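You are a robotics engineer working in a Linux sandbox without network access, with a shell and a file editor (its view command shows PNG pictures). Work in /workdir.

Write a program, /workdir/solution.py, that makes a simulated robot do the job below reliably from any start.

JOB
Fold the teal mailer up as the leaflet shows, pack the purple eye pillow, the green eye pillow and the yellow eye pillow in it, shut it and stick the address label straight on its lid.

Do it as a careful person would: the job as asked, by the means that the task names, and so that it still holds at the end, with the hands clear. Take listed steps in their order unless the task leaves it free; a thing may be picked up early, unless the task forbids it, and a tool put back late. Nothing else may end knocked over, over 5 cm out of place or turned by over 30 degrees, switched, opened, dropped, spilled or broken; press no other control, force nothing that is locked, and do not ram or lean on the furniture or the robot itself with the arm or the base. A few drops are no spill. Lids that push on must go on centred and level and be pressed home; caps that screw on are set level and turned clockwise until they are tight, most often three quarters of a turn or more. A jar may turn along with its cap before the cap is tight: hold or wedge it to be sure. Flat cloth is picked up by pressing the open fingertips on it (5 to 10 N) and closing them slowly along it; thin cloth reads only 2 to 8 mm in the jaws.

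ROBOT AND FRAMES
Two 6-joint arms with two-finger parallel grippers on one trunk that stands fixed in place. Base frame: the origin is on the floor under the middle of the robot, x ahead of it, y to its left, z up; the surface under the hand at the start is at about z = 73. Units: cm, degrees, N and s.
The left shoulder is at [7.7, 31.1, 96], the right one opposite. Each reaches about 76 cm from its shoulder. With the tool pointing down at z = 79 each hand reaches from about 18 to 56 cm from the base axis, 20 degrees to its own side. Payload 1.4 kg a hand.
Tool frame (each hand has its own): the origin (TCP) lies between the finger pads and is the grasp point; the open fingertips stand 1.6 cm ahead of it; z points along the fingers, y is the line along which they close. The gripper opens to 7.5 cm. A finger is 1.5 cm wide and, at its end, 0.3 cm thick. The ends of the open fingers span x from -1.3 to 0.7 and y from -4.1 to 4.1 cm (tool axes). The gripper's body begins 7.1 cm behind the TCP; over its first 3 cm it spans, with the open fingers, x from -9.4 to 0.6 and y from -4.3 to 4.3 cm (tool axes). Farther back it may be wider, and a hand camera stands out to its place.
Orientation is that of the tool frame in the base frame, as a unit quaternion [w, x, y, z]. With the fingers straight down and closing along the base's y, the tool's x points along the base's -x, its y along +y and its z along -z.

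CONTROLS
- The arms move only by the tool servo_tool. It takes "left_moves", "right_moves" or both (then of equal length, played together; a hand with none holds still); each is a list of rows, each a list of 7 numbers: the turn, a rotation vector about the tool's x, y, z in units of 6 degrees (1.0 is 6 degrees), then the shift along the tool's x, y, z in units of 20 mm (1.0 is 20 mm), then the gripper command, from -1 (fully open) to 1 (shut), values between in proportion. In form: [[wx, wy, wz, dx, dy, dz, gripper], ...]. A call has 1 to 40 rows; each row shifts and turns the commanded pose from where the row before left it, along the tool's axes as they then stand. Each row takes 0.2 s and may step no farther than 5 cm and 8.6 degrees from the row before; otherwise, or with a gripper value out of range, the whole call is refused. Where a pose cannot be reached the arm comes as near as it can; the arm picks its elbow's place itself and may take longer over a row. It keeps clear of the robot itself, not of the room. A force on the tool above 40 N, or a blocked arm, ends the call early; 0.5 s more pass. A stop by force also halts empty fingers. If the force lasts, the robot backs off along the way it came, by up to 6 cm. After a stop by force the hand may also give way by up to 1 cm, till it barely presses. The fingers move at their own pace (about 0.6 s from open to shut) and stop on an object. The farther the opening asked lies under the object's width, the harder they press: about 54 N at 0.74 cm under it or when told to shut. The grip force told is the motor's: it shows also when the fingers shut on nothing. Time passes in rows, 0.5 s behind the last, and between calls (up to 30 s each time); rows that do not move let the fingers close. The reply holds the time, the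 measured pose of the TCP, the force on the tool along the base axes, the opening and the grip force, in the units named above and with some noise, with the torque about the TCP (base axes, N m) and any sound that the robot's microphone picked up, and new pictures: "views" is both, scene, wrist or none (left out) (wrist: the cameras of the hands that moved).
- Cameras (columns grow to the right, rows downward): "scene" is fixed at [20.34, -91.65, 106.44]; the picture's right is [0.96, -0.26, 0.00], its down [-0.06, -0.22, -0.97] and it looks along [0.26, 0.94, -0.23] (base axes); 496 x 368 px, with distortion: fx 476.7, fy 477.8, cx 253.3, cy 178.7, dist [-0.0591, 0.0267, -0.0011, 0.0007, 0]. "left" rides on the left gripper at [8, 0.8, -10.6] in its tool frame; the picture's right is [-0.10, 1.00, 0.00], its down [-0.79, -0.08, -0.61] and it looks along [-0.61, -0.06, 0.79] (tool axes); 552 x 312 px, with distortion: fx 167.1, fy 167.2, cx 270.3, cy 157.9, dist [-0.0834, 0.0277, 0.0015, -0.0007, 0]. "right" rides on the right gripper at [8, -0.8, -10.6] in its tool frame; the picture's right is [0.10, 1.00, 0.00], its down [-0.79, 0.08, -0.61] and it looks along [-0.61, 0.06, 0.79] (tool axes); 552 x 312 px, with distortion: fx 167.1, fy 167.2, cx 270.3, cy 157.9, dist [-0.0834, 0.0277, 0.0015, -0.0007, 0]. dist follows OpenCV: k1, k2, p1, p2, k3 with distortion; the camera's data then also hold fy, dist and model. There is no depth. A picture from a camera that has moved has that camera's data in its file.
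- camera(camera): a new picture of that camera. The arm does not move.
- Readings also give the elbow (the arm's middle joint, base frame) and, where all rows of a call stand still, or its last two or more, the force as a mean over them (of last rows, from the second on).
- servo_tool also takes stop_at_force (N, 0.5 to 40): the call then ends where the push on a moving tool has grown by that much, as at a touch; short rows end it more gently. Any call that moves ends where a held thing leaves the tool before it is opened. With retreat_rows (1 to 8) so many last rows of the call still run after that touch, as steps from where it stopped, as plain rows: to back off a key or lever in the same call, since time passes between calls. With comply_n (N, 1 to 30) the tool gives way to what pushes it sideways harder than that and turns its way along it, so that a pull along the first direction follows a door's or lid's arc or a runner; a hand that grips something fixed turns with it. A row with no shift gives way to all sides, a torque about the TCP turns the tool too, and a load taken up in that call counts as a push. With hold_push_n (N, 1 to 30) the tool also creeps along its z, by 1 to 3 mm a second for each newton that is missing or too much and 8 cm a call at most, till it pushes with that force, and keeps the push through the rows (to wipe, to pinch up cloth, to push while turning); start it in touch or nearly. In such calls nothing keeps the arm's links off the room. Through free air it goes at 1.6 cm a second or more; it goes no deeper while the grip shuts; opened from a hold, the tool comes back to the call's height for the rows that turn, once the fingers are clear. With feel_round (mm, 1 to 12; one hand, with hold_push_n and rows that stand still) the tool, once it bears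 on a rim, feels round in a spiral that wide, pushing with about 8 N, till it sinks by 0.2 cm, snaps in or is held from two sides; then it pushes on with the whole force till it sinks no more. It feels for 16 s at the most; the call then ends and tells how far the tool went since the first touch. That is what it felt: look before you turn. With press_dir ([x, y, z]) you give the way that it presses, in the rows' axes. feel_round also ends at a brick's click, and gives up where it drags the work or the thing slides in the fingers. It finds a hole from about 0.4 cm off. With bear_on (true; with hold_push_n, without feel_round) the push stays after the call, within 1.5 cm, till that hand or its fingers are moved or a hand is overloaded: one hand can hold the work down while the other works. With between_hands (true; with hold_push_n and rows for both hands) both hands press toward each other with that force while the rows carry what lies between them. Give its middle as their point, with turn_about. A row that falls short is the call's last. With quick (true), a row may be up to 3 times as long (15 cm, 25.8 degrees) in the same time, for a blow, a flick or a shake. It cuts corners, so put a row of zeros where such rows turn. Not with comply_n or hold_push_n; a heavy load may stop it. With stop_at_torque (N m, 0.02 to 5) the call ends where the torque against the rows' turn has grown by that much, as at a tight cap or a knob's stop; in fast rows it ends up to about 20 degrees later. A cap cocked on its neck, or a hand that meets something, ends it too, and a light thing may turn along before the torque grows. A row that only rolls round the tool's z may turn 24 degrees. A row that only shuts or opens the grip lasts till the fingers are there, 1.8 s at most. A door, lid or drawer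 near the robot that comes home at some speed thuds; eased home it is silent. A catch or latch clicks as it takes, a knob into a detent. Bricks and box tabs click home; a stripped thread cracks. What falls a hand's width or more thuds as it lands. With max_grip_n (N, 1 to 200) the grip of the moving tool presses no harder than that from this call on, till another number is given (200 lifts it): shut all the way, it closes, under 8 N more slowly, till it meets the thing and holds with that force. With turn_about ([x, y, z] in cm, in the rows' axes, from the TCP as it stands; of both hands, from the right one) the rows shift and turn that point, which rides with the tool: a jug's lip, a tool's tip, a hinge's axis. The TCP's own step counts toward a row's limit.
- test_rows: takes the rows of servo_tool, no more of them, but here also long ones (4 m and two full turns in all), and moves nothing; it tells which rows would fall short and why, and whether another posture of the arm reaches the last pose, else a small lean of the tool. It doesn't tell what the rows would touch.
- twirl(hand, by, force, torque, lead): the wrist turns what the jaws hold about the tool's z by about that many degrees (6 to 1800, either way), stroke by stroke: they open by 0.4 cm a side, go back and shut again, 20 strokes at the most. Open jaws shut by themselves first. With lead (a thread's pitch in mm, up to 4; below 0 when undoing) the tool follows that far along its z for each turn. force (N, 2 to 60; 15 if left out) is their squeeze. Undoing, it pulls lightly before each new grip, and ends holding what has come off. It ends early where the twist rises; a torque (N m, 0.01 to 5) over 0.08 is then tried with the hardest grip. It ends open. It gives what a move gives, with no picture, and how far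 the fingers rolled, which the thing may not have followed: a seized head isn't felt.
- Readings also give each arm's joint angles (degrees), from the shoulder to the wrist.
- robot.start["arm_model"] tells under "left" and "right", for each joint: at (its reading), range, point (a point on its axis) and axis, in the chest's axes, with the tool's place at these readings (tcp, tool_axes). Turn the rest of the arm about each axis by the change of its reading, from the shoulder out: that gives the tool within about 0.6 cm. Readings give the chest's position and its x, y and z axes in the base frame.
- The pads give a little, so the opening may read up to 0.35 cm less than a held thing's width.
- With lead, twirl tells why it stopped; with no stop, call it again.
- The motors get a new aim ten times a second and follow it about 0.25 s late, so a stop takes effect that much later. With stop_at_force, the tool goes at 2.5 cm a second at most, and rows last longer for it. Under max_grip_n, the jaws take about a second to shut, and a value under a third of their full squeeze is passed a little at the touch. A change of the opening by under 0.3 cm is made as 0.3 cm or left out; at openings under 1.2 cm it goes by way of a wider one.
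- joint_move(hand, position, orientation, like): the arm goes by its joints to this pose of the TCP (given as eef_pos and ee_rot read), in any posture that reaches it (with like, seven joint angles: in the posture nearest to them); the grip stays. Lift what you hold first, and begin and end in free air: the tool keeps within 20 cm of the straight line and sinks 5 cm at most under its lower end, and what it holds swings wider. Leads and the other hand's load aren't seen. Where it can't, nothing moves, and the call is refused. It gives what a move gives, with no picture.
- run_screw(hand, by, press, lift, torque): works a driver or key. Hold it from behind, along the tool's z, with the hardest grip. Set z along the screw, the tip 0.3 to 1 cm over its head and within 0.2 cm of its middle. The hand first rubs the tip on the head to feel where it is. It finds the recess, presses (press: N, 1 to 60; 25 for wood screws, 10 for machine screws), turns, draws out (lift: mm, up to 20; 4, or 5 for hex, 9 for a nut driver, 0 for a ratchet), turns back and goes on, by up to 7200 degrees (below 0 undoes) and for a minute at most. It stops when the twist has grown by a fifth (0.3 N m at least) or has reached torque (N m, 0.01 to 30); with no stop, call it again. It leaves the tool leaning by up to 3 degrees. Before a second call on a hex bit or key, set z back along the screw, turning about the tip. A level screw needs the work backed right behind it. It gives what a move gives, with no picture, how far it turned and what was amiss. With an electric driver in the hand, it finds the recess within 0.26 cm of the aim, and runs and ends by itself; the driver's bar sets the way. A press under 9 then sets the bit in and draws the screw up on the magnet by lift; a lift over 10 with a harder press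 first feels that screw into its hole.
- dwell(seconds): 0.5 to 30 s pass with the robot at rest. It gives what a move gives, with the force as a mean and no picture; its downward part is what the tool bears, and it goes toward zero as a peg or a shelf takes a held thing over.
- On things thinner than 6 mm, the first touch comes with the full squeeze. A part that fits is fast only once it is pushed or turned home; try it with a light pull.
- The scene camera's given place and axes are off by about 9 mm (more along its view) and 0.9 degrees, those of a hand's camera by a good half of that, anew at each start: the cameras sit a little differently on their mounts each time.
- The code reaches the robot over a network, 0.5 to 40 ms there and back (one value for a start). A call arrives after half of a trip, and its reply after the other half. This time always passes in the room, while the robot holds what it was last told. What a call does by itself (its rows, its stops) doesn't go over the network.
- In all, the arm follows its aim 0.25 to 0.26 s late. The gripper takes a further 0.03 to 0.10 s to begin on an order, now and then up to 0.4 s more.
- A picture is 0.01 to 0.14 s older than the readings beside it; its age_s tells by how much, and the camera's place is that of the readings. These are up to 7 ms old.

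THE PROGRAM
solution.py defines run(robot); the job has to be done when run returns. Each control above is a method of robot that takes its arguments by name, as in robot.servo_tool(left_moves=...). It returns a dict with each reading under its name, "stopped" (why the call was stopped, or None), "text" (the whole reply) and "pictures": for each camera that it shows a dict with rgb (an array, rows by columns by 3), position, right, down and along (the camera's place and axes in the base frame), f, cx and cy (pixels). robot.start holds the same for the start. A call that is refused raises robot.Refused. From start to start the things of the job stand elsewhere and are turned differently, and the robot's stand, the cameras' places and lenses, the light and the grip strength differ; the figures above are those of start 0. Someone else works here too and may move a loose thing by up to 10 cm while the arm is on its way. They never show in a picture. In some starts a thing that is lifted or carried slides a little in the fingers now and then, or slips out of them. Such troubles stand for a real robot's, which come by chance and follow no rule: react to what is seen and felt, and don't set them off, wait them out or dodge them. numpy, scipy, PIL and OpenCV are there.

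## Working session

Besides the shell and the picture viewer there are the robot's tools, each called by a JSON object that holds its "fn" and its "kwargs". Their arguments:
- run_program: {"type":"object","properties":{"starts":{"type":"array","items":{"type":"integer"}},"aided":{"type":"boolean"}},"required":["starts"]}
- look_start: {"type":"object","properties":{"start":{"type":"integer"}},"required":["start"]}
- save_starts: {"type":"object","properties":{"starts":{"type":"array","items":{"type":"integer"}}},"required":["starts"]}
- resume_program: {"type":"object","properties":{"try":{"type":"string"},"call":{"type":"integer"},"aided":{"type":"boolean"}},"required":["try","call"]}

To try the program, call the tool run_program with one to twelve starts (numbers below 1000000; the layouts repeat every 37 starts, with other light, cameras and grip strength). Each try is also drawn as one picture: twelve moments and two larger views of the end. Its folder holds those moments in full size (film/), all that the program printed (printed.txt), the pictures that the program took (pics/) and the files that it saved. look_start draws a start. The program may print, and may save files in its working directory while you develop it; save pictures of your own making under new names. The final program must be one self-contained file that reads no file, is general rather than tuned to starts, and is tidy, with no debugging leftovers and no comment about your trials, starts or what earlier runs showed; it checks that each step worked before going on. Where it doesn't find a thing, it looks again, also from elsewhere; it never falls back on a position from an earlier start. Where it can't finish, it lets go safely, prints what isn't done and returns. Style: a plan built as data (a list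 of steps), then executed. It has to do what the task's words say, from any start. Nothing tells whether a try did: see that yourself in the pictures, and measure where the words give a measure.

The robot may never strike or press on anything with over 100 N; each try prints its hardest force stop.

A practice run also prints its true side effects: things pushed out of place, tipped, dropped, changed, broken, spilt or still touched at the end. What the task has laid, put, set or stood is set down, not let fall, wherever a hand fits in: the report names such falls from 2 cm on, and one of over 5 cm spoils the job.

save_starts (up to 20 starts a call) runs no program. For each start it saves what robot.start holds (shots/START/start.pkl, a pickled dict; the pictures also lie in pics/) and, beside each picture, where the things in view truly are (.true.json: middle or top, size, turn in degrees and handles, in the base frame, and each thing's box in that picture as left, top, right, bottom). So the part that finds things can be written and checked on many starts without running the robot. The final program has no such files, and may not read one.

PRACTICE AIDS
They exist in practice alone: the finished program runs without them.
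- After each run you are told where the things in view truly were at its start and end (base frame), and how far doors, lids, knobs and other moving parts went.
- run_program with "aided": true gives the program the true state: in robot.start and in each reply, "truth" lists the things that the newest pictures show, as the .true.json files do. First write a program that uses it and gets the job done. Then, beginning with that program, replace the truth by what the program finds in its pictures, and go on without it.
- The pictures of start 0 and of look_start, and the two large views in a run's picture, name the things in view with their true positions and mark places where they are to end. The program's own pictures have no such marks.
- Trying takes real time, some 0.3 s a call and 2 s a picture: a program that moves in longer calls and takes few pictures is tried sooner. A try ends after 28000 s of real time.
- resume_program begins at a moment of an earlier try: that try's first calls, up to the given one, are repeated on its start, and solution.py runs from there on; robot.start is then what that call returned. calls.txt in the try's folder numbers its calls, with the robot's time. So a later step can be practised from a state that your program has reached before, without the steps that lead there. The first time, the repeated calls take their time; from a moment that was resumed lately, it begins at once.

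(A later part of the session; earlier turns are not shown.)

```bash
cd /workdir; ls src; cat src/8b_fold.py
```

```text
1_geometry.py
2_arms.py
3_card.py
4_sight.py
5_eyes.py
6_things.py
7a_poses.py
7b_moves.py
8a_survey.py
8b_fold.py
8c_finish.py
9_plan.py
# ---------------------------------------------------------------- folding the tray

class Folder(Surveyor):
    """Folds the walls. A step that finds its work done already returns at once."""

    def bent(self, name, angle):
        return self.card.angle[name] >= angle

    def check(self, h, angles, *least, doubt=10):
        """Look whether the creases rest at about these angles, and at least at those given after them."""
        self.expect(angles, doubt, {name: self.card.angle[name] for name in angles})
        if not self.look(h):
            self.inspect(h)
        for name, low in zip(angles, least):
            self.require_bent(name, low)

    def lies_at(self, part, slack=1):
        return (np.abs(self.sites[part] - self.card.place()) < slack * vec(1.5, 1.5, 4)).all()

    def shift(self, h, part):
        """Slide the card, which the hand holds, to the site for a part of the work."""
        if self.lies_at(part):
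            return
        moved, way = self.card.copy(self.sites[part]), self.way[h]
        goal = way.turned(self.card.centre, rot(EZ, moved.yaw - self.card.yaw)).but(moved.centre - self.card.centre)
        self.move(h, goal, speed=5, turn=12)
        self.card = moved

    def hold_down(self, u, v, tilts, force):
        def make():
            ways = [pin(self.card, u, v, *tilts, roll) for roll in (0, 5, 10, 15, 20)]
            return self.choose(RIGHT, lambda way: [way.but(F=-force * EZ)], ways)[0][0]

        self.approach(RIGHT, lambda: make().but(11 * EZ))
        way = make()
        self.move(RIGHT, way.but(1.2 * EZ), way.but(.6 * EZ), way, way.but(F=-force * EZ), speed=15)

    def pinch_up(self, h, way, length, turn):
        """Pinch a flat panel between its crease and its edge and roll the hand; False if the edge slips off."""
        def standing(p, o):
            return way.but(p=p, at=vec(way.at[0], np.sign(way.at[1]) * (o / 2 + .15), way.at[2]))

        out = unit(way.R[:, 1] * (1, 1, 0)) * -np.sign(way.at[1])
        axis, p = np.cross(out, EZ), way.p + out * (way.o - length - .6)
        self.move(h, way.but(2 * EZ), way.but(EZ), speed=15)
        self.driver.settle(h, .2)
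        self.move(h, way, way.but(F=-13 * EZ, T=-.3 * axis), speed=4, hold=1)
        self.move(h, standing(p, length - .1).but(o=0, F=-13 * EZ, T=-.3 * axis), hold=8, grip=8)
        held = self.gap(h, length - .2)
        p = self.driver.point(h, standing(p, held).at)
        for a, give in ((14, .8), (turn, 1.5)):
            if self.gap(h, held) > max(held - give, length - 1.5):
                self.move(h, standing(p, held).but(R=rot(axis, a) @ way.R, o=0, F=-14 * EZ), turn=20)
        if self.gap(h, held) < max(held, length - .5) - 1.5:
            self.lift(h, 2 * EZ)
            self.move(h, way.but(5 * EZ), grip=200)
            return False
        self.driver.wait(3)
        way = standing(p - .3 * out, 7.5).but(o=7.5, F=-4 * EZ)
        self.move(h, way.but(R=self.way[h].R), hold=1, grip=200)
        self.move(h, way, way.but(F=-12 * EZ))
        self.lift(h, 8 * EZ)
        return True

    def prise(self, name, u, v, length, tilts, turn, enough):
        """Raise a panel on the left so far that a finger gets under it."""
        def make(tilt):
            return flat_pinch(self.card, u, v, length, self.card.ori(tilt), min(7.5, length + 1.3))

        def pressed(tilt):
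            return [rolled(self.card, make(tilt), a).but(F=-14 * EZ) for a in (0, turn)]

        for _ in range(5):
            if self.bent(name, enough):
                return
            (tilt,), _ = self.choose(LEFT, pressed, tilts)
            self.approach(LEFT, lambda: make(tilt).but(9 * EZ))
            raised = self.pinch_up(LEFT, make(tilt), length, turn)
            self.check(LEFT, {name: .55 * turn - 6 if raised else self.card.angle[name]}, doubt=6)
        self.require_bent(name, enough)

    def lay_straight(self):
        """Press on the flat card with both hands and draw it to its site."""
        def make(card, h, u, v, tilt):
            return pin(card, u, SIDE[h] * v, tilt, SIDE[h] * 10)

        def stroke(h, *place):
            start, end = (make(card, h, *place) for card in (self.card, there))
            force = 12 * ((end.p - start.p) / max(norm(end.p - start.p), 2) * .55 - EZ)
            return [start.but(2 * EZ), start, start.but(F=-12 * EZ), start.but(F=force), end.but(F=force),
                    end.but(F=-6 * EZ), end, end.but(9 * EZ)]

        def stops(h, *place):
            return [way.but(x * EX) for way in stroke(h, *place)[3:5] for x in (0, 2.5)]

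        there = self.card.copy(self.sites['flat'])
        for _ in range(4):
            if self.lies_at('flat'):
                return
            places = {h: self.choose(h, lambda *place: stops(h, *place), (0, -4, 4, 9), (14, 8), (-15, -30, 0, 12))[0]
                      for h in HANDS}
            self.go(LEFT, make(self.card, LEFT, *places[LEFT]).but(9 * EZ))
            self.approach(RIGHT, lambda: make(self.card, RIGHT, *places[RIGHT]).but(9 * EZ))
            ways = {h: stroke(h, *places[h]) for h in HANDS}
            self.driver.move({h: ways[h][:1] for h in HANDS}, speed=15)
            self.driver.move({h: ways[h][1:-1] for h in HANDS}, speed=5, turn=12)
            self.driver.move({h: ways[h][-1:] for h in HANDS}, speed=15)
            before, self.card = self.card.place(), there
            if not self.look(*HANDS, places=np.linspace(before, there.place(), 4)[:3]):
                self.inspect(*HANDS)
        self.require(self.lies_at('flat', 2), 'the mailer does not follow the hands')

    def onto_lid(self):
        self.approach(LEFT, lambda: round_lid(self.card, self.card.angle['back'])[0])
        self.move(LEFT, *round_lid(self.card, self.card.angle['back']))

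    def off_lid(self, a):
        far, near = round_lid(self.card, a)
        self.move(LEFT, near, hold=1)
        self.move(LEFT, far)

    def raise_back(self):
        """Get under the left wing and lift the lid, and the back wall with it, right over."""
        self.hold_down(-5.1, -9, (-12, -50), 20)
        self.approach(LEFT, lambda: under_wing(self.card, 16.7).but(9 * EZ))
        self.move(LEFT, under_wing(self.card, 16.7), under_wing(self.card, 11), speed=6)
        self.move(LEFT, under_lid(self.card, 8), hold=3)
        self.move(LEFT, *(under_lid(self.card, a) for a in (16, 25, 35, 45, 55)), speed=6)
        over = [under_lid(self.card, a) for a in range(66, 147, 10)]
        self.move(LEFT, *over[:None if self.rooms(LEFT, over[-1:])[0] > -1.2 else -1], speed=8)
        self.move(LEFT, *(under_lid(self.card, a, 70) for a in (115, 100, 85, 70)), speed=8)
        self.off_lid(68)
        self.lift(RIGHT, 11 * EZ)
        self.check(LEFT, {'back': 69, 'lid': 0, 'left wing': 15}, 45)

    def crease_back(self):
        """Press the back wall nearly flat, so that it springs back to nearly upright."""
        self.hold_down(-5.2, -14.8, (5, -35), 22)
        a = min(self.card.angle['back'] - 10, 65)
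        self.go(LEFT, behind_wall(self.card, a, 180, out=8))
        self.move(LEFT, behind_wall(self.card, a, 180), *(behind_wall(self.card, a, 72) for a in range(70, 141, 10)),
                  speed=8)
        for a, push in ((148, 5), (152, 11), (156, 16)):
            self.move(LEFT, behind_wall(self.card, a, 0, push), speed=4, hold=2)
        self.move(LEFT, *(behind_wall(self.card, a, 90) for a in (145, 132, 119, 106, 93, 80, 72)),
                  behind_wall(self.card, 72, 180, out=8), speed=9)
        self.lift(RIGHT, 11 * EZ)
        self.expect({'left back ear': -12, 'right back ear': -12, 'right wing': -4}, 6)
        self.check(LEFT, {'back': 80}, 72, doubt=6)

    def carry_by_lid(self):
        self.onto_lid()
        a = self.card.angle['back']
        way = under_lid(self.card, a, 180, 0, 0)
        self.move(LEFT, way.but(o=2.5, at=tip(.9)))
        self.move(LEFT, way, hold=2, grip=200)
        self.require_grip(LEFT, 'lid')
        self.shift(LEFT, 'front')
        self.require_grip(LEFT, 'lid')
        self.off_lid(a)
        self.check(LEFT, {'back': a}, 65, doubt=4)

    def over_front(self):
        """The right hand's rear finger comes to stand on the base, with the other one before the front wall."""
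        self.approach(RIGHT, lambda: wall_clamp(self.card, 7.5, 0, -5.9).but(11 * EZ))
        way = wall_clamp(self.card, 7.5, 0, -5.9)
        self.move(RIGHT, way.but(4.5 * EZ), way.but(EZ), way, way.but(F=-11 * EZ), speed=14)

    def raise_front(self):
        """Lift the front wall by its left ear, and hand it over to the right hand."""
        self.prise('left front ear', -9.5, 10.5, 6.02, (0, -10), 40, 9)
        self.go(LEFT, ear_handle(self.card, 0, 2.2, 5).but(7 * EZ))
        self.hold_down(.5, -6, (-22, -25), 21)
        self.look(LEFT, aim=LEFT)
        self.move(LEFT, *(ear_handle(self.card, 0, 2.2, out).but(.5 * EZ) for out in (5, 0)))
        self.move(LEFT, ear_handle(self.card, 0), hold=4, grip=15)
        self.require_grip(LEFT, 'front ear')
        self.expect({'front': 35, 'left front ear': 28}, 8)
        self.move(LEFT, *(ear_handle(self.card, a) for a in range(10, 71, 10)), speed=5)
        self.driver.wait(3)
        self.move(LEFT, ear_handle(self.card, 35).slack())
        self.lift(RIGHT, 11 * EZ)
        self.over_front()
        self.require_grip(LEFT, 'front ear')
        self.move(LEFT, *(ear_handle(self.card, a) for a in (46, 58, 70)), speed=6)
        self.move(RIGHT, wall_clamp(self.card, 3.2, 11), hold=2)
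        self.move(LEFT, ear_handle(self.card, 68, 3), ear_handle(self.card, 68, 3, 5).but(1.5 * EZ), grip=200)
        self.move(LEFT, hover(self.way[LEFT], 7), speed=14)
        self.expect({'left front ear': 16}, 6)

    def clamp_front(self):
        """Shut the right hand on the front wall: it comes upright between the fingers."""
        if self.bent('front', 25):
            self.over_front()
        else:
            self.raise_front()
        self.move(RIGHT, *(wall_clamp(self.card, o) for o in np.arange(self.way[RIGHT].o - .4, 1.8, -.4)),
                  wall_clamp(self.card, 0, 11, -6.65), hold=4, grip=200)
        self.move(RIGHT, self.way[RIGHT].but(F=-17 * EZ))
        self.require_grip(RIGHT, 'front wall')
        self.accept(RIGHT)
        self.expect({'front': 87}, 4)

    def fold_ear(self, h, wall):
        """Push an ear right over, so that it springs back to about a right angle."""
        name, back = f'{h} {wall} ear', wall == 'back'
        for _ in range(3):
            if self.bent(name, 76):
                return
            start = -26 if self.card.angle[name] < 50 else 5
            self.approach(h, lambda: hover(beside_ear(self.card, h, wall, start), 6 if back else 3))
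            angles = start, *np.linspace(start + 16, 165 if back else 152, 13)
            self.move(h, beside_ear(self.card, h, wall, start), *(behind_ear(self.card, h, wall, a) for a in angles),
                      speed=7, hold=3)
            self.lift(h, self.card.towards(-1.5 if back else 1.5, 0, 7))
            self.check(h, {name: 84})
        self.require_bent(name, 68)

    def tap_back(self):
        """Freshen the back wall's crease."""
        self.onto_lid()
        self.move(LEFT, *(under_lid(self.card, a, 75, 6, 0) for a in (88, 100, 85)))
        self.off_lid(79)
        self.check(LEFT, {'back': 78}, 66, doubt=6)

    def draw_down(self, level):
        """Lower the left hand, against friction, until its fingertips are at this level; gives where they are."""
        for _ in range(5):
            high = self.driver.point(LEFT, tip())[2] - level
            if high < .07:
                break
            self.move(LEFT, self.way[LEFT].but(-min(high, .3) * EZ), speed=1, hold=1)
        return self.driver.point(LEFT, tip())

    def hold_ears(self):
        """Pinch the tips of both left ears and draw them down: that holds both walls just short of upright."""
        def over():
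            return ear_tips(self.card, self.card.angle['back'], 5).but(self.card.towards(-2, .5, 9))

        self.approach(LEFT, over)
        card, a = self.card, min(self.card.angle['back'], 87)
        way = ear_tips(card, a, 5).but(card.towards(0, .5))
        self.move(LEFT, way.but(card.towards(-1, 0, 4)), way)
        self.driver.settle(LEFT, .2)
        self.move(LEFT, ear_tips(card, a, 1.3), hold=2)
        self.move(LEFT, ear_tips(card, a), hold=6, grip=8)
        level = self.driver.point(LEFT, tip())[2] - .15 - .105 * (87 - a)
        self.move(LEFT, *(ear_tips(card, b, 0, 3) for b in np.linspace(a, 87, 4)[1:]), speed=3, hold=1)
        reached = self.draw_down(level)
        self.move(LEFT, self.way[LEFT].but(), hold=2, grip=200)
        self.require_grip(LEFT, 'ears', .4, .3)
        self.move(RIGHT, self.way[RIGHT].slack(o=3), hold=2)
        self.lift(RIGHT, 10 * EZ)
        self.move(LEFT, self.way[LEFT].slack(p=vec(*self.way[LEFT].p[:2], reached[2] + .5)))
        self.shift(LEFT, RIGHT)
        self.move(LEFT, self.way[LEFT].but(-.3 * EZ, F=-12 * EZ))
        self.expect({'left back ear': 90, 'left front ear': 90}, 5, {'front': 55})
        self.check(RIGHT, {'front': 87, 'back': 87}, 74, doubt=5)

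    def clear_wing(self, h):
        """Bend a wing, and the lid with it, a little backwards: else the side wall catches on its edge."""
        if self.bent(f'{h} outer', 20):
            return
        way = before_wing(self.card, h, 3)
        self.go(h, way.but(self.card.towards(-2, SIDE[h], 2)))
        self.move(h, way, before_wing(self.card, h, 11.2), speed=7, hold=2)
        self.move(h, way)
        self.expect({f'{h} wing': -3, 'lid': -6}, 4)

    def roll_side(self, h):
        """Roll a side wall up, over the ears and down inside. The other hand tips the tray if the wall lies flat."""
        g, held = OTHER[h], self.way[OTHER[h]]
        self.approach(h, lambda: hover(under_side(self.card, h, 25.7), 9))
        card = self.card
        flat = card.on(f'{h} inner', 0, SIDE[h] * 24.3)[2] < TABLE + 4
        ways, tipped = rolls(card, h, flat), held.turned(card.at(0, SIDE[g] * 10.8), rot(card.towards(SIDE[h], 0), 7))
        if flat:
            self.move(g, held.but(F=-3 * EZ), tipped.but(F=-3 * EZ), turn=15)
        self.move(h, under_side(card, h, 25.7), under_side(card, h, 22.6 if flat else 20.5))
        self.driver.move({g: [held.but(F=-3 * EZ) if flat else held, held], h: ways[:2]}, turn=15)
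        self.move(h, *ways[2:6], speed=8)
        self.move(h, *ways[6:], speed=5)
        self.expect({f'{h} outer': 47, f'{h} top': 45, f'{h} inner': 40}, 15)

    def shut_side(self, h):
        """Shut the fingers on the double wall. If its tabs catch on the base, it is lifted a little."""
        def closing(o, z):
            return Way(self.card.at(1.9, SIDE[h] * 11, z), self.card.ori(-44), o, tip(SIDE[h] * o / 2))

        self.move(h, closing(2.6, 3.2), closing(1.7, 3.5), closing(0, 3.8).but(self.card.towards(0, -.5 * SIDE[h])),
                  hold=4, grip=35, speed=2)
        if 1.1 < self.gap(h, .9) < 2.3:
            self.move(h, self.way[h].but(.7 * EZ), hold=4, grip=200)
        self.require_grip(h, 'side wall', 1.1, .5)

    def press_side(self, h, ease, force):
        """Squeeze the wall, so that its tabs stand over their slots, lean on it and ease the grip till they sink."""
        palm = palm_on_side(self.card, h, 1.4)
        self.move(h, palm.but(.3 * EZ), speed=4, hold=1)
        self.move(h, self.way[h].but(o=0), hold=4, grip=200)
        self.require_grip(h, 'side wall', 1.1, .5)
        self.move(h, palm.but(o=0, F=-force * EZ), hold=1)
        self.move(h, self.way[h].but(o=self.gap(h, .85) - ease), hold=4)
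        self.move(h, self.way[h].but(o=1.4, F=-14 * EZ), hold=3)

    def latch_side(self, h):
        self.move(h, self.way[h].slack(o=1.4), hold=2)
        for ease, force in ((.08, 18), (.07, 18), (.11, 21), (.07, 21), (.14, 21)):
            if not self.locked(h):
                with contextlib.suppress(Trouble):
                    self.press_side(h, ease, force)

    def lock_side(self, h):
        self.clicks_before.setdefault(h, self.driver.clicks)
        for _ in range(3):
            self.roll_side(h)
            with contextlib.suppress(Trouble):
                self.shut_side(h)
                self.latch_side(h)
            self.move(h, self.way[h].slack(.8 * EZ))
            self.move(h, self.way[h].but(o=max(self.driver.opening(h), 2.5)), hold=2, grip=200)
            if self.locked(h):
                return self.expect(ROLLED[h], 2)
            self.off_side(h)
        raise Trouble(f'the {h} side wall does not lock')

    def seat_side(self, h):
        """Press a wall that has clicked right down."""
        palm = palm_on_side(self.card, h, 1.4)
        self.move(h, palm.but(.3 * EZ), palm, palm.but(F=-16 * EZ), speed=4, hold=3)

    def locked(self, h):
        return self.driver.clicks > self.clicks_before.get(h, np.inf)

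    def grip_side(self, u, z, tilt):
        """The right hand, which stands round the right wall, takes hold of it."""
        way = side_grip(self.card, RIGHT, u, z, tilt, 2.6)
        self.move(RIGHT, way.but(EZ), way)
        self.move(RIGHT, way.but(o=0), hold=3, grip=200)
        self.require_grip(RIGHT, 'side wall', .95, .35)

    def slide_tray(self, part, force):
        self.move(RIGHT, self.way[RIGHT].but(F=-EZ))
        self.shift(RIGHT, part)
        self.move(RIGHT, self.way[RIGHT].but(F=-force * EZ))
        self.require_grip(RIGHT, 'side wall', .95, .35)

    def take_tray(self, part, u, z, tilt, force):
        """Slide the tray to a site by its right wall, and keep it pressed to the table there."""
        self.approach(RIGHT, lambda: side_grip(self.card, RIGHT, u, 3, tilt, 2.6).but(self.card.towards(-2, 0, 7)))
        self.grip_side(u, z, tilt)
        self.slide_tray(part, force)

    def off_side(self, h):
        way, o = self.way[h].slack(), min(self.driver.opening(h) + 2, 7.5)
        self.move(h, way)
        self.move(h, way.but(o=o), hold=1, grip=200)
        self.move(h, way.but(self.card.towards(-4, 0, 9), o=o), speed=14)
```

```bash
cd /workdir; cat src/8c_finish.py src/9_plan.py
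```

```text
# ---------------------------------------------------------------- packing, shutting and labelling

class Job(Folder):
    def __init__(self, robot):
        super().__init__(robot)
        self.packed, self.labelled = [], False

    def pack(self, colour):
        """Lay a pillow on top of those in the tray, by way of a handier place if need be."""
        for _ in range(4):
            if colour in self.packed:
                return
            self.inspect(LEFT)
            if self.transfer(colour, [stacked(self.card, len(self.packed))], 20):
                self.see_pillow(colour)
                u, v, _ = (self.blocks[colour].centre - self.card.centre) @ self.card.axes()
                self.require(abs(u) < 4 and abs(v) < 5, f'the {colour} pillow is not in the tray')
                self.packed.append(colour)
                del self.blocks[colour]
                return
            spots = [spot for _, spot in self.parking(colour, balls_round(self.card.cloud(), 6))]
            self.transfer(colour, spots[:12:2], 55) or self.drag(colour)
        raise Trouble(f'the {colour} pillow cannot be gripped')

    def fold_tuck(self):
        if self.bent('tuck', 40):
            return
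        self.approach(LEFT, lambda: tuck_grip(self.card, 0, 3, 12))
        a = max(self.card.angle['tuck'], 0)
        self.move(LEFT, tuck_grip(self.card, a, 3, 12), tuck_grip(self.card, a, 3))
        self.driver.settle(LEFT, .2)
        self.move(LEFT, tuck_grip(self.card, a).slack(), hold=4, grip=200)
        self.require_grip(LEFT, 'tuck flap')
        self.move(LEFT, *(tuck_grip(self.card, b) for b in np.linspace(a, 104, 8)[1:]), turn=25, hold=2)
        self.move(LEFT, tuck_grip(self.card, 85), tuck_grip(self.card, 70), tuck_grip(self.card, 52).slack())
        self.move(LEFT, tuck_grip(self.card, 52, 2.5), tuck_grip(self.card, 52, 2.5, 13))
        self.check(LEFT, {'tuck': 51}, 38, doubt=6)

    def start_wing(self, h):
        """Bend a wing so far that a finger can go on to push it from outside."""
        name = f'{h} wing'
        if self.bent(name, 30):
            return
        self.approach(h, lambda: wing_grip(self.card, h, max(self.card.angle[name], 3), 3.5, 17.5))
        a = max(self.card.angle[name], 3)
        self.move(h, wing_grip(self.card, h, a, 3.5))
        self.move(h, wing_grip(self.card, h, a).slack(), hold=4, grip=20)
        self.require_grip(h, 'wing')
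        self.move(h, *(wing_grip(self.card, h, b) for b in np.linspace(15, 78, 5)), turn=25, hold=2)
        self.move(h, wing_grip(self.card, h, 37).slack())
        self.move(h, wing_grip(self.card, h, 37, 2.5), wing_grip(self.card, h, 37, 2.5, 17), grip=200)
        self.expect({name: 38}, 6)

    def fold_wing(self, h):
        """Push a wing flat against the lid and take both between the fingers, while the other hand bears the push."""
        g, held = OTHER[h], self.way[OTHER[h]]
        self.approach(h, lambda: beside_lid(self.card, h, self.card.angle['lid'], 1.7, 16.5))
        ways = [behind_wing(self.card, h, a, 37) for a in (37, 48, 60, 75, 90, 105, 120, 135, 150, 160)]
        bearing = [held.but(F=held.F - way.F, T=held.T - np.cross(way.p - held.p, way.F) / 100) for way in ways]
        self.driver.move({h: ways, g: bearing}, speed=5)
        self.driver.move({h: lid_grip(self.card, h, 0, 0), g: held}, hold=4)
        self.move(h, lid_grip(self.card, h, 0, 1.6 * (h == LEFT)), grip=200)
        self.expect({f'{h} wing': 172, 'lid': 0}, 2)
        self.require_grip(h, 'lid and its wing', .75, .35)

    def off_wing(self, h, a, gap):
        self.move(h, beside_lid(self.card, h, a, 2.1, 6.7), hold=1)
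        self.move(h, beside_lid(self.card, h, a, gap, 9.2), beside_lid(self.card, h, a, gap, 15), speed=5)
        self.expect({f'{h} wing': 98})

    def crease_lid(self):
        """Bend the lid forward, and slide the box to its last site on the way back."""
        self.move(LEFT, *(lid_grip(self.card, LEFT, a) for a in (0, 10, 20, 30, 45, 58)), turn=20, hold=2)
        self.require_grip(LEFT, 'lid and its wing', .75, .35)
        self.card = self.card.copy(self.sites['shut'])
        self.move(LEFT, lid_grip(self.card, LEFT, 37, .3), lid_grip(self.card, LEFT, 29, 0), speed=6, turn=20)
        self.off_wing(LEFT, 29, 3.4)
        self.check(LEFT, {'lid': 28}, 18, doubt=5)

    def bend_tuck(self):
        """The right hand pinches the tuck flap towards the lid, against the left hand behind the box."""
        def together(*stages, speed):
            ways = [straddle(card, *stage) for stage in stages]
            stops = [stop.but(F=-card.towards(1, 0) * max(way.F @ card.towards(1, 0) - .3, 0)) for way in ways]
            self.driver.move({LEFT: stops, RIGHT: ways}, speed=speed)

        def over():
            return straddle(self.card, self.card.angle['lid'], self.card.angle['tuck'], 3.9, -20, 7.5).slack(3 * EZ)

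        self.go(LEFT, backstop(self.card).but(self.card.towards(1.5, 0, 1)))
        self.approach(RIGHT, over)
        card, stop, a = self.card, backstop(self.card), self.card.angle['lid']
        self.move(LEFT, stop)
        self.move(RIGHT, over().but(-2.4 * EZ))
        for h in HANDS:
            self.driver.settle(h)
        together((max(a, 42), 56, 3.9, -20, 7.5), (max(a, 50), 62, 3.9, -20, 7.5), (55, 72, 3.8, -20, 7.5), speed=5)
        together((56, 85, 3.7, -22), (56, 100, 3.6, -24), (56, 117, 3.5, -24), speed=4)
        self.driver.move({LEFT: stop, RIGHT: self.way[RIGHT].slack(F=-1.5 * EZ)}, hold=2)
        self.expect({'lid': 53, 'tuck': 114}, 6, {'lid': a, 'tuck': 52})

    def lower_lid(self):
        """Turn the pinched lid down until the tuck flap has gone in behind the front wall."""
        for _ in range(5):
            self.require(self.look(RIGHT), 'the mailer is not in sight')
            self.require_bent('tuck', 102, 140)
            a = self.card.angle['lid']
            if a >= 70:
                return
            step, way = min(74 - a, 12), self.way[RIGHT]
            self.move(RIGHT, way.turned(self.card.at(6.65, 0, 6.66), rot(self.card.towards(0, -1), step)), speed=4,
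                      hold=2)
            self.expect({'lid': a + .8 * step, 'tuck': self.card.angle['tuck']}, 4)
        raise Trouble('the lid does not go down')

    def press_lid(self):
        """The front finger lets the tuck flap go and the rear one pushes the lid home."""
        card, way = self.card, self.way[RIGHT]
        side, hinge = -np.sign(way.at[1]), card.at(6.65, 0, 6.66)
        way = way.but(p=way.point(tip(side * way.o / 2)), o=6, at=tip(3 * side), F=-4 * EZ)
        self.move(RIGHT, way, hold=2)
        for a, tilt, push in ((80, -22, 4), (90, -5, 5)):
            p = way.turned(hinge, rot(card.towards(0, -1), a - card.angle['lid'])).p
            self.move(RIGHT, way.but(p=p, R=straddle(card, a, 90, 3, tilt).R, F=-push * EZ), speed=4)
        self.move(RIGHT, self.way[RIGHT].but(F=-15 * EZ), hold=3)
        self.lift(RIGHT, 8 * EZ)
        self.lift(LEFT, card.towards(1, 3, 7))
        self.expect({'tuck': 90, 'left wing': 90, 'right wing': 90}, 3, {'lid': 50, 'tuck': 55})
        self.check(RIGHT, {'lid': 90}, 64, doubt=8)

    def press_home(self):
        self.approach(RIGHT, lambda: on_label(self.card, -5, -15).but(6 * EZ))
        way = on_label(self.card.copy(angles={'lid': 90}), -5, -15)
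        self.move(RIGHT, way.but(F=-4 * EZ), way.but(F=-18 * EZ), speed=4, hold=3)
        self.lift(RIGHT, 9 * EZ)
        self.check(RIGHT, {'lid': 90}, 82, doubt=8)

    def see_label(self):
        """Look closely at the label on its feeder; tells whether it still lies where it was thought to."""
        before = self.blocks['label']
        now = find_label(self.views(RIGHT), before.centre, 15, on_feeder=True) or self.seek('label')
        self.blocks.update(label=now, feeder=feeder_under(now))
        return norm(now.centre - before.centre) < 1.5 and abs(now.yaw - before.yaw) < 8

    def take_label(self):
        def make(hold):
            label = self.blocks['label']
            return [label_grip(label, hold, 3).but(label.R @ shift) for shift in (vec(-5, 0, 2), ZERO)]

        def margin(hold):
            ways = *make(hold), laying(self.card, hold, 33, 3), laying(self.card, hold, 6)
            return min(8, *(Arm.margin(self.arm[RIGHT].solve(way.point(), way.R)) for way in ways))

        if self.labelled or RIGHT in self.held:
            return
        for _ in range(4):
            hold = max(map(label_hold, (0, 15, -15, 30, -30)), key=margin)
            self.go(RIGHT, make(hold)[0])
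            if self.see_label():
                break
        (far, way), label = make(hold), self.blocks['label']
        self.move(RIGHT, far.but(-2 * EZ), way)
        self.driver.settle(RIGHT)
        self.move(RIGHT, way.but(o=0), hold=4, grip=20)
        self.move(RIGHT, way.but(label.R @ vec(-.5, 0, 2), o=0), speed=3)
        self.move(RIGHT, way.but(label.R @ vec(-2, 0, 7), o=0), speed=6)
        self.held[RIGHT] = hold
        if not self.see_hold():
            self.go(RIGHT, far.but(3 * EZ, o=0))
            left_over = find_label(self.views(RIGHT), label.centre, 5, on_feeder=True)
            if left_over and norm(left_over.centre - label.centre) < 2:
                del self.held[RIGHT]
                raise Trouble('the label has stayed on its feeder')

    def watch(self, point, axes):
        choice, _ = self.choose(LEFT, lambda *choice: [watching(point, axes, *choice)], (0, -8, -16, -24),
                                (0, -45, -90, 45, -135))
        self.go(LEFT, watching(point, axes, *choice))

    def see_hold(self):
        """Look how the label sits in the fingers, in which it may have slid; tells whether it was seen there."""
        self.go(RIGHT, showing(self.card))
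        swing, along, across = self.held[RIGHT]
        p, R = self.driver.point(RIGHT, tip()), self.driver.pose(RIGHT)[1]
        axes = frame(-R[:, 1], x=R[:, 2]) @ rot(EY, 5)
        centre = p - axes @ rot(EZ, -swing) @ vec(along, across, 0)
        self.watch(centre, axes)
        label = find_label(self.views(LEFT), centre, 8, axes)
        seen = label and norm(label.centre - centre) < 4.5 and abs(label.yaw + swing) < 40
        if seen:
            self.held[RIGHT] = -label.yaw, *((p - label.centre) @ axes @ label.R)[:2]
        return seen

    def lay_label(self):
        """The far end goes on first, and the left hand pins it while the right one lets go."""
        if self.labelled:
            return
        self.approach(RIGHT, lambda: laying(self.card, self.held[RIGHT], 33, 3))
        card, hold = self.card, self.held[RIGHT]
        self.move(RIGHT, laying(card, hold, 33, 1.5))
        self.driver.settle(RIGHT)
        self.move(RIGHT, *(laying(card, hold, a) for a in (33, 25, 15, 6)), speed=3)
        self.tap_label(2.8)
        opened = self.way[RIGHT].but(.5 * EZ, o=1.4)
        self.held, self.labelled = {}, True
        self.move(RIGHT, opened, hold=2)
        (away,), _ = self.choose(RIGHT, lambda away: [opened.but(card.towards(*away))],
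                                 ((-5, 0, .5), (-4.3, -1, 1), (-3.6, -2, 1.5), (-3, -3, 2)))
        self.move(RIGHT, opened.but(card.towards(*away)), speed=3, grip=200)
        self.lift(RIGHT, card.towards(-2, -8, 6))
        self.home(RIGHT)
        self.lift(LEFT, 2 * EZ)

    def tap_label(self, u):
        tilts, _ = self.choose(LEFT, lambda *tilts: [on_label(self.card, u, *tilts)], (0, 15, -15), (20, 0, 40),
                               (-30, -60, -90, 60))
        way = on_label(self.card, u, *tilts)
        self.go(LEFT, way.but(3 * EZ))
        self.move(LEFT, way.but(EZ), way, way.but(F=-8 * EZ))

    def press_label(self):
        for u in (0, -3):
            self.tap_label(u)
            self.lift(LEFT, 3 * EZ)

    def check_label(self):
        self.watch(on_lid(self.card, 0), self.card.axes())
        self.check(LEFT, {'lid': 90}, 82, doubt=4)
        label = find_label(self.views(LEFT), on_lid(self.card, 0), 10, self.card.axes())
        self.labelled = label is not None
        self.require(label, 'the label is not to be seen on the lid')
        self.require(abs(label.yaw) < 8 and norm(label.centre - on_lid(self.card, 0)) < 2.5, 'the label is askew')

# ---------------------------------------------------------------- the plan

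# A stage has its steps and, afterwards, the steps that take the hands off. When a step fails, the hands let go, the
# card is looked at and the stage starts anew, unless the test in `done` tells that its work is done by then.
Stage = collections.namedtuple('Stage', 'name steps afterwards done', defaults=([], None))
PLAN = [
    Stage('find the things', [('survey',), ('choose_sites',)]),
    Stage('clear the work place', [('clear_pillows',)], [('home', LEFT)]),
    Stage('lay the mailer straight', [('lay_straight',)]),
    Stage('raise the back wall', [('prise', 'left wing', 19.6, 9.7, 5.34, (-35, -45), 38, 11), ('raise_back',)],
          done=('bent', 'back', 45)),
    Stage('crease the back wall', [('crease_back',)]),
    Stage('slide the mailer back', [('carry_by_lid',)], [('home', RIGHT)]),
    Stage('fold the front and the right side',
          [('clamp_front',), ('fold_ear', LEFT, 'back'), ('fold_ear', LEFT, 'front'), ('tap_back',), ('hold_ears',),
           ('fold_ear', RIGHT, 'back'), ('fold_ear', RIGHT, 'front'), ('clear_wing', RIGHT), ('lock_side', RIGHT)],
          [('off_side', LEFT), ('home', LEFT), ('seat_side', RIGHT), ('off_side', RIGHT)], ('locked', RIGHT)),
    Stage('fold the left side',
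          [('take_tray', LEFT, 1.5, 1, -38, 12), ('fold_ear', LEFT, 'back'), ('fold_ear', LEFT, 'front'),
           ('clear_wing', LEFT), ('lock_side', LEFT)],
          [('off_side', LEFT), ('home', LEFT), ('slide_tray', 'pack', 1), ('off_side', RIGHT), ('home', RIGHT)],
          ('locked', LEFT)),
    *[Stage(f'pack the {colour} eye pillow', [('pack', colour)]) for colour in COLOURS],
    Stage('fold the flaps of the lid',
          [('home', LEFT), ('take_tray', 'lid', -1, 3, -42, 10), ('fold_tuck',), ('start_wing', LEFT),
           ('fold_wing', LEFT), ('off_side', RIGHT), ('start_wing', RIGHT), ('fold_wing', RIGHT),
           ('off_wing', RIGHT, 0, 2), ('crease_lid',)], done=('bent', 'lid', 18)),
    Stage('tuck the lid in', [('bend_tuck',), ('lower_lid',), ('press_lid',)], done=('bent', 'lid', 64)),
    Stage('press the lid home', [('press_home',)], [('home', LEFT)]),
    Stage('stick the label on', [('take_label',), ('lay_label',), ('press_label',), ('check_label',)]),
    Stage('take the hands away', [('home', *HANDS)]),
]
ATTEMPTS = 4


def do_steps(job, steps):
    """Gives the trouble, if there is any."""
    try:
        for name, *arguments in steps:
            getattr(job, name)(*arguments)
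    except (Trouble, job.driver.robot.Refused) as trouble:
        return trouble
    return None


def do_stage(job, stage):
    """Gives the last trouble if the stage has not worked in the end."""
    trouble = do_steps(job, stage.steps)
    for _ in range(ATTEMPTS - 1):
        if not trouble:
            break
        trouble = do_steps(job, [('recover',)])
        if not trouble and stage.done and getattr(job, stage.done[0])(*stage.done[1:]):
            return None
        trouble = trouble or do_steps(job, stage.steps)
    return trouble or do_steps(job, stage.afterwards) and do_steps(job, [('recover',)])


def run(robot):
    job = Job(robot)
    for i, stage in enumerate(PLAN):
        trouble = do_stage(job, stage)
        if trouble:
            job.give_up()
            print(f'Could not {stage.name}: {trouble}. Not done: ' + ', '.join(rest.name for rest in PLAN[i:]) + '.')
            return
    print('The mailer is folded, packed, shut and labelled.')
```

```bash
cd /workdir; cat src/7b_moves.py
```

```text
# ---------------------------------------------------------------- getting about

def hover(way, up):
    """Above a waypoint, with the fingers nearer to plumb."""
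    return way.slack(up * EZ, R=from_rotvec(.4 * np.cross(way.R[:, 2], -EZ)) @ way.R)


def home(h):
    return Way(vec(31, 33 * SIDE[h], 93), DOWN)


class Worker:
    """Moves the hands round the things on the table and keeps track of the card."""

    def __init__(self, robot):
        self.driver = Driver(robot)
        self.eyes, self.arm, self.way = Eyes(self.driver), self.driver.arm, self.driver.way
        self.card, self.unsure, self.rivals = None, {}, []
        self.blocks, self.sites, self.held, self.clicks_before = {}, {}, {}, {}

    def move(self, h, *ways, **options):
        self.driver.move({h: list(ways)}, **options)

    def room(self, h, Q, opening, card, fingers):
        """Room to spare at each posture."""
        other = self.arm[OTHER[h]].balls(self.driver.aim[OTHER[h]], self.way[OTHER[h]].o)
        return np.min(list(clearance(self.arm[h].balls(Q, opening), other, card, self.blocks, fingers).values()), 0)

    def rooms(self, h, ways, card=None, fingers=False):
        """Room to spare at each waypoint, counting that of the joints too."""
        Q = self.arm[h].solve(np.array([w.point() for w in ways]), np.array([w.R for w in ways]))
        pressing = Q + [self.arm[h].sag(q, way, 1) for q, way in zip(Q, ways)]
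        return np.min([self.room(h, Q, ways[0].o or 0, card, fingers), (Arm.margin(Q) - 4) / 3,
                       clearance(self.arm[h].balls(pressing, 0))['shelf'] + 1.2], 0)

    def choose(self, h, make, *choices, **obstacles):
        """The first choice for which the waypoints that `make` gives have room, or else the roomiest; and its room."""
        options = sorted(itertools.product(*map(enumerate, choices)), key=lambda o: sum(rank for rank, _ in o))
        options = [[value for _, value in option] for option in options]
        rooms = self.rooms(h, [way for option in options for way in make(*option)], **obstacles)
        rooms = np.minimum(rooms.reshape(len(options), -1).min(1), .2)
        return options[rooms.argmax()], rooms.max()

    def route(self, h, goal, opening):
        """Postures that lead to the goal round the card, the other things and the other arm."""
        arm, start, card = self.arm[h], self.driver.aim[h], self.card and self.card.raised()

        def room(Q):
            tips = arm.balls(Q, opening)[0][..., 2].min(-1) - TABLE - 1
            return np.minimum(self.room(h, Q, opening, card, fingers=True), tips)

        def lack(vias):
            stops = [start, *vias, goal]
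            Q = np.vstack([np.linspace(a, b, int(np.abs(b - a).max() / 3) + 2) for a, b in zip(stops, stops[1:])])
            away = norm(arm.true(Q)[0][:, None] - places)
            return (np.minimum((at_ends - .3 + .2 * away).min(1), 1.5) - room(Q)).max()

        at_ends, places = room(np.array([start, goal])), arm.true(np.array([start, goal]))[0]
        random, best = np.random.default_rng(0), (lack([]), [])
        for i in range(240):
            if best[0] <= 0:
                break
            vias = []
            for t in [random.uniform(.2, .8)] if i % 2 else (.1, .9):
                p, R = arm.true(start + t * (goal - start))
                aside = vec(-4, 3 * SIDE[h], 6) + 5 * random.normal(size=3)
                vias.append(arm.solve(p + aside * min(.4 + i / 30, 1.5), R))
            if arm.margin(np.array(vias)).min() > 3:
                best = min(best, (lack(vias), vias), key=lambda found: found[0])
        if best[0] > 2.5:
            raise Trouble(f'no free way for the {h} hand')
        return best[1]

    def go(self, h, way):
        """Travel through free air."""
        self.driver.set_offset(h, ZERO)
        vias = self.route(h, self.arm[h].joints(way), max(way.o or 0, self.way[h].o))
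        vias = [Way(*self.arm[h].true(q), way.o, joint=True) for q in vias]
        self.move(h, *vias, way.but(joint=True), speed=24, turn=42)

    def lift(self, h, shift):
        self.move(h, self.way[h].slack(), self.way[h].slack(shift), speed=14)

    def home(self, *hands):
        for h in hands:
            self.go(h, home(h))

    def accept(self, h):
        """Let a hand that has taken hold of something stay where it has got to."""
        way = self.way[h]
        self.move(h, way.but((self.driver.point(h, way.at) - way.p) * (1, 1, 0)))

    def require(self, condition, trouble):
        if not condition:
            raise Trouble(trouble)

    def gap(self, h, expected):
        """The opening of a hand."""
        return self.driver.opening(h)

    def require_grip(self, h, what, thickness=.3, tolerance=.2):
        self.require(abs(self.gap(h, thickness) - thickness) < tolerance, f'the {h} hand does not hold the {what}')

    def require_bent(self, name, low, high=180):
        angle = self.card.angle[name]
        self.require(low <= angle <= high, f'the {name} panel stands at {angle:.0f} degrees')

    def let_go(self, h):
        """Open a hand a little and draw it back along its fingers, or upwards if there is no room for that."""
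        way = self.way[h].slack()
        self.move(h, way)
        if self.driver.opening(h) < 2.5:
            way = way.but(o=2.5)
            self.move(h, way, hold=2, grip=200)
        (up, back), _ = self.choose(h, lambda up, back: [way.but(back * unit(up * EZ - way.R[:, 2]))],
                                    (0, 1, 4), (8, 5))
        self.move(h, way.but(back * unit(up * EZ - way.R[:, 2])), speed=8)

    def free_hands(self):
        """Take the hands off the card, however they hold it."""
        for h in sorted(HANDS, key=lambda h: norm(self.way[h].F)):
            near = cKDTree(self.card.cloud()).query(self.driver.point(h, tip()))[0] < 5 if self.card else False
            if near and h not in self.held:
                self.let_go(h)

    def give_up(self):
        """Let go of everything and take the hands away, as far as that can be done."""
        self.held.clear()
        for action in (self.free_hands, *(lambda h=h: self.go(h, home(h).but(o=3)) for h in HANDS)):
            with contextlib.suppress(Trouble, self.driver.robot.Refused):
                action()

    def recover(self):
        self.free_hands()
        if self.card:
            self.unsure = {name: 12 for name in self.unsure}
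            self.inspect(*(h for h in HANDS if h not in self.held))

    def expect(self, angles, doubt=10, *rivals):
        """The next look starts from these angles, and also from any rivals."""
        self.card, self.rivals = self.card.copy(angles=angles), self.rivals + list(rivals)
        self.unsure.update(dict.fromkeys(angles, doubt))

    def views(self, *cameras):
        return [self.eyes.view(self.eyes.shoot(camera)) for camera in cameras]

    def look(self, *hands, aim=None, places=()):
        """Fit the card to new pictures; tells whether it was seen. The hand `aim` learns how far off it stands."""
        views = self.views(*hands, SCENE)
        guesses = [self.card, *(self.card.copy(angles=angles) for angles in self.rivals), *map(self.card.copy, places)]
        fit = track(guesses, views, self.unsure)
        if fit.matched < 30 or fit.share < .5:
            return False
        self.card = self.card.copy(fit.card.place(), {name: fit.card.angle[name] for name in self.unsure})
        self.rivals = []
        self.unsure = {name: 3 if name in ('front', 'back', 'lid') else min(fit.doubt[name], 6) for name in self.unsure}
        if aim:
            error, eye = fit.errors[hands.index(aim)], views[hands.index(aim)].p
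            offset = error[:3] + np.cross(np.radians(error[3:]), self.driver.point(aim, tip()) - eye)
            self.driver.set_offset(aim, np.clip(offset, -.5, .5))
        return True

    def approach(self, h, make):
        """Go to the waypoint that `make` gives and look at the card; follow it if it has been moved."""
        for _ in range(3):
            before = make()
            self.go(h, before)
            if not self.look(h, aim=h):
                self.inspect(h)
                self.go(h, make())
                return
            if norm(make().p - before.p) < 1.5:
                return

    def inspect(self, *hands):
        """Look at the card from one place after another until it is seen."""
        for u, v, z, tilt, lean in ((-9, 19, 15, -20, 20), (-12, 10, 20, -25, 5), (0, 27, 20, 0, 35)):
            for h in hands:
                place = np.maximum(self.card.at(u, SIDE[h] * v, z), (29, -50, 0))
                self.go(h, Way(place, self.card.ori(tilt, SIDE[h] * lean)))
            if self.look(*hands):
                return
        raise Trouble('the mailer is not in sight')
```

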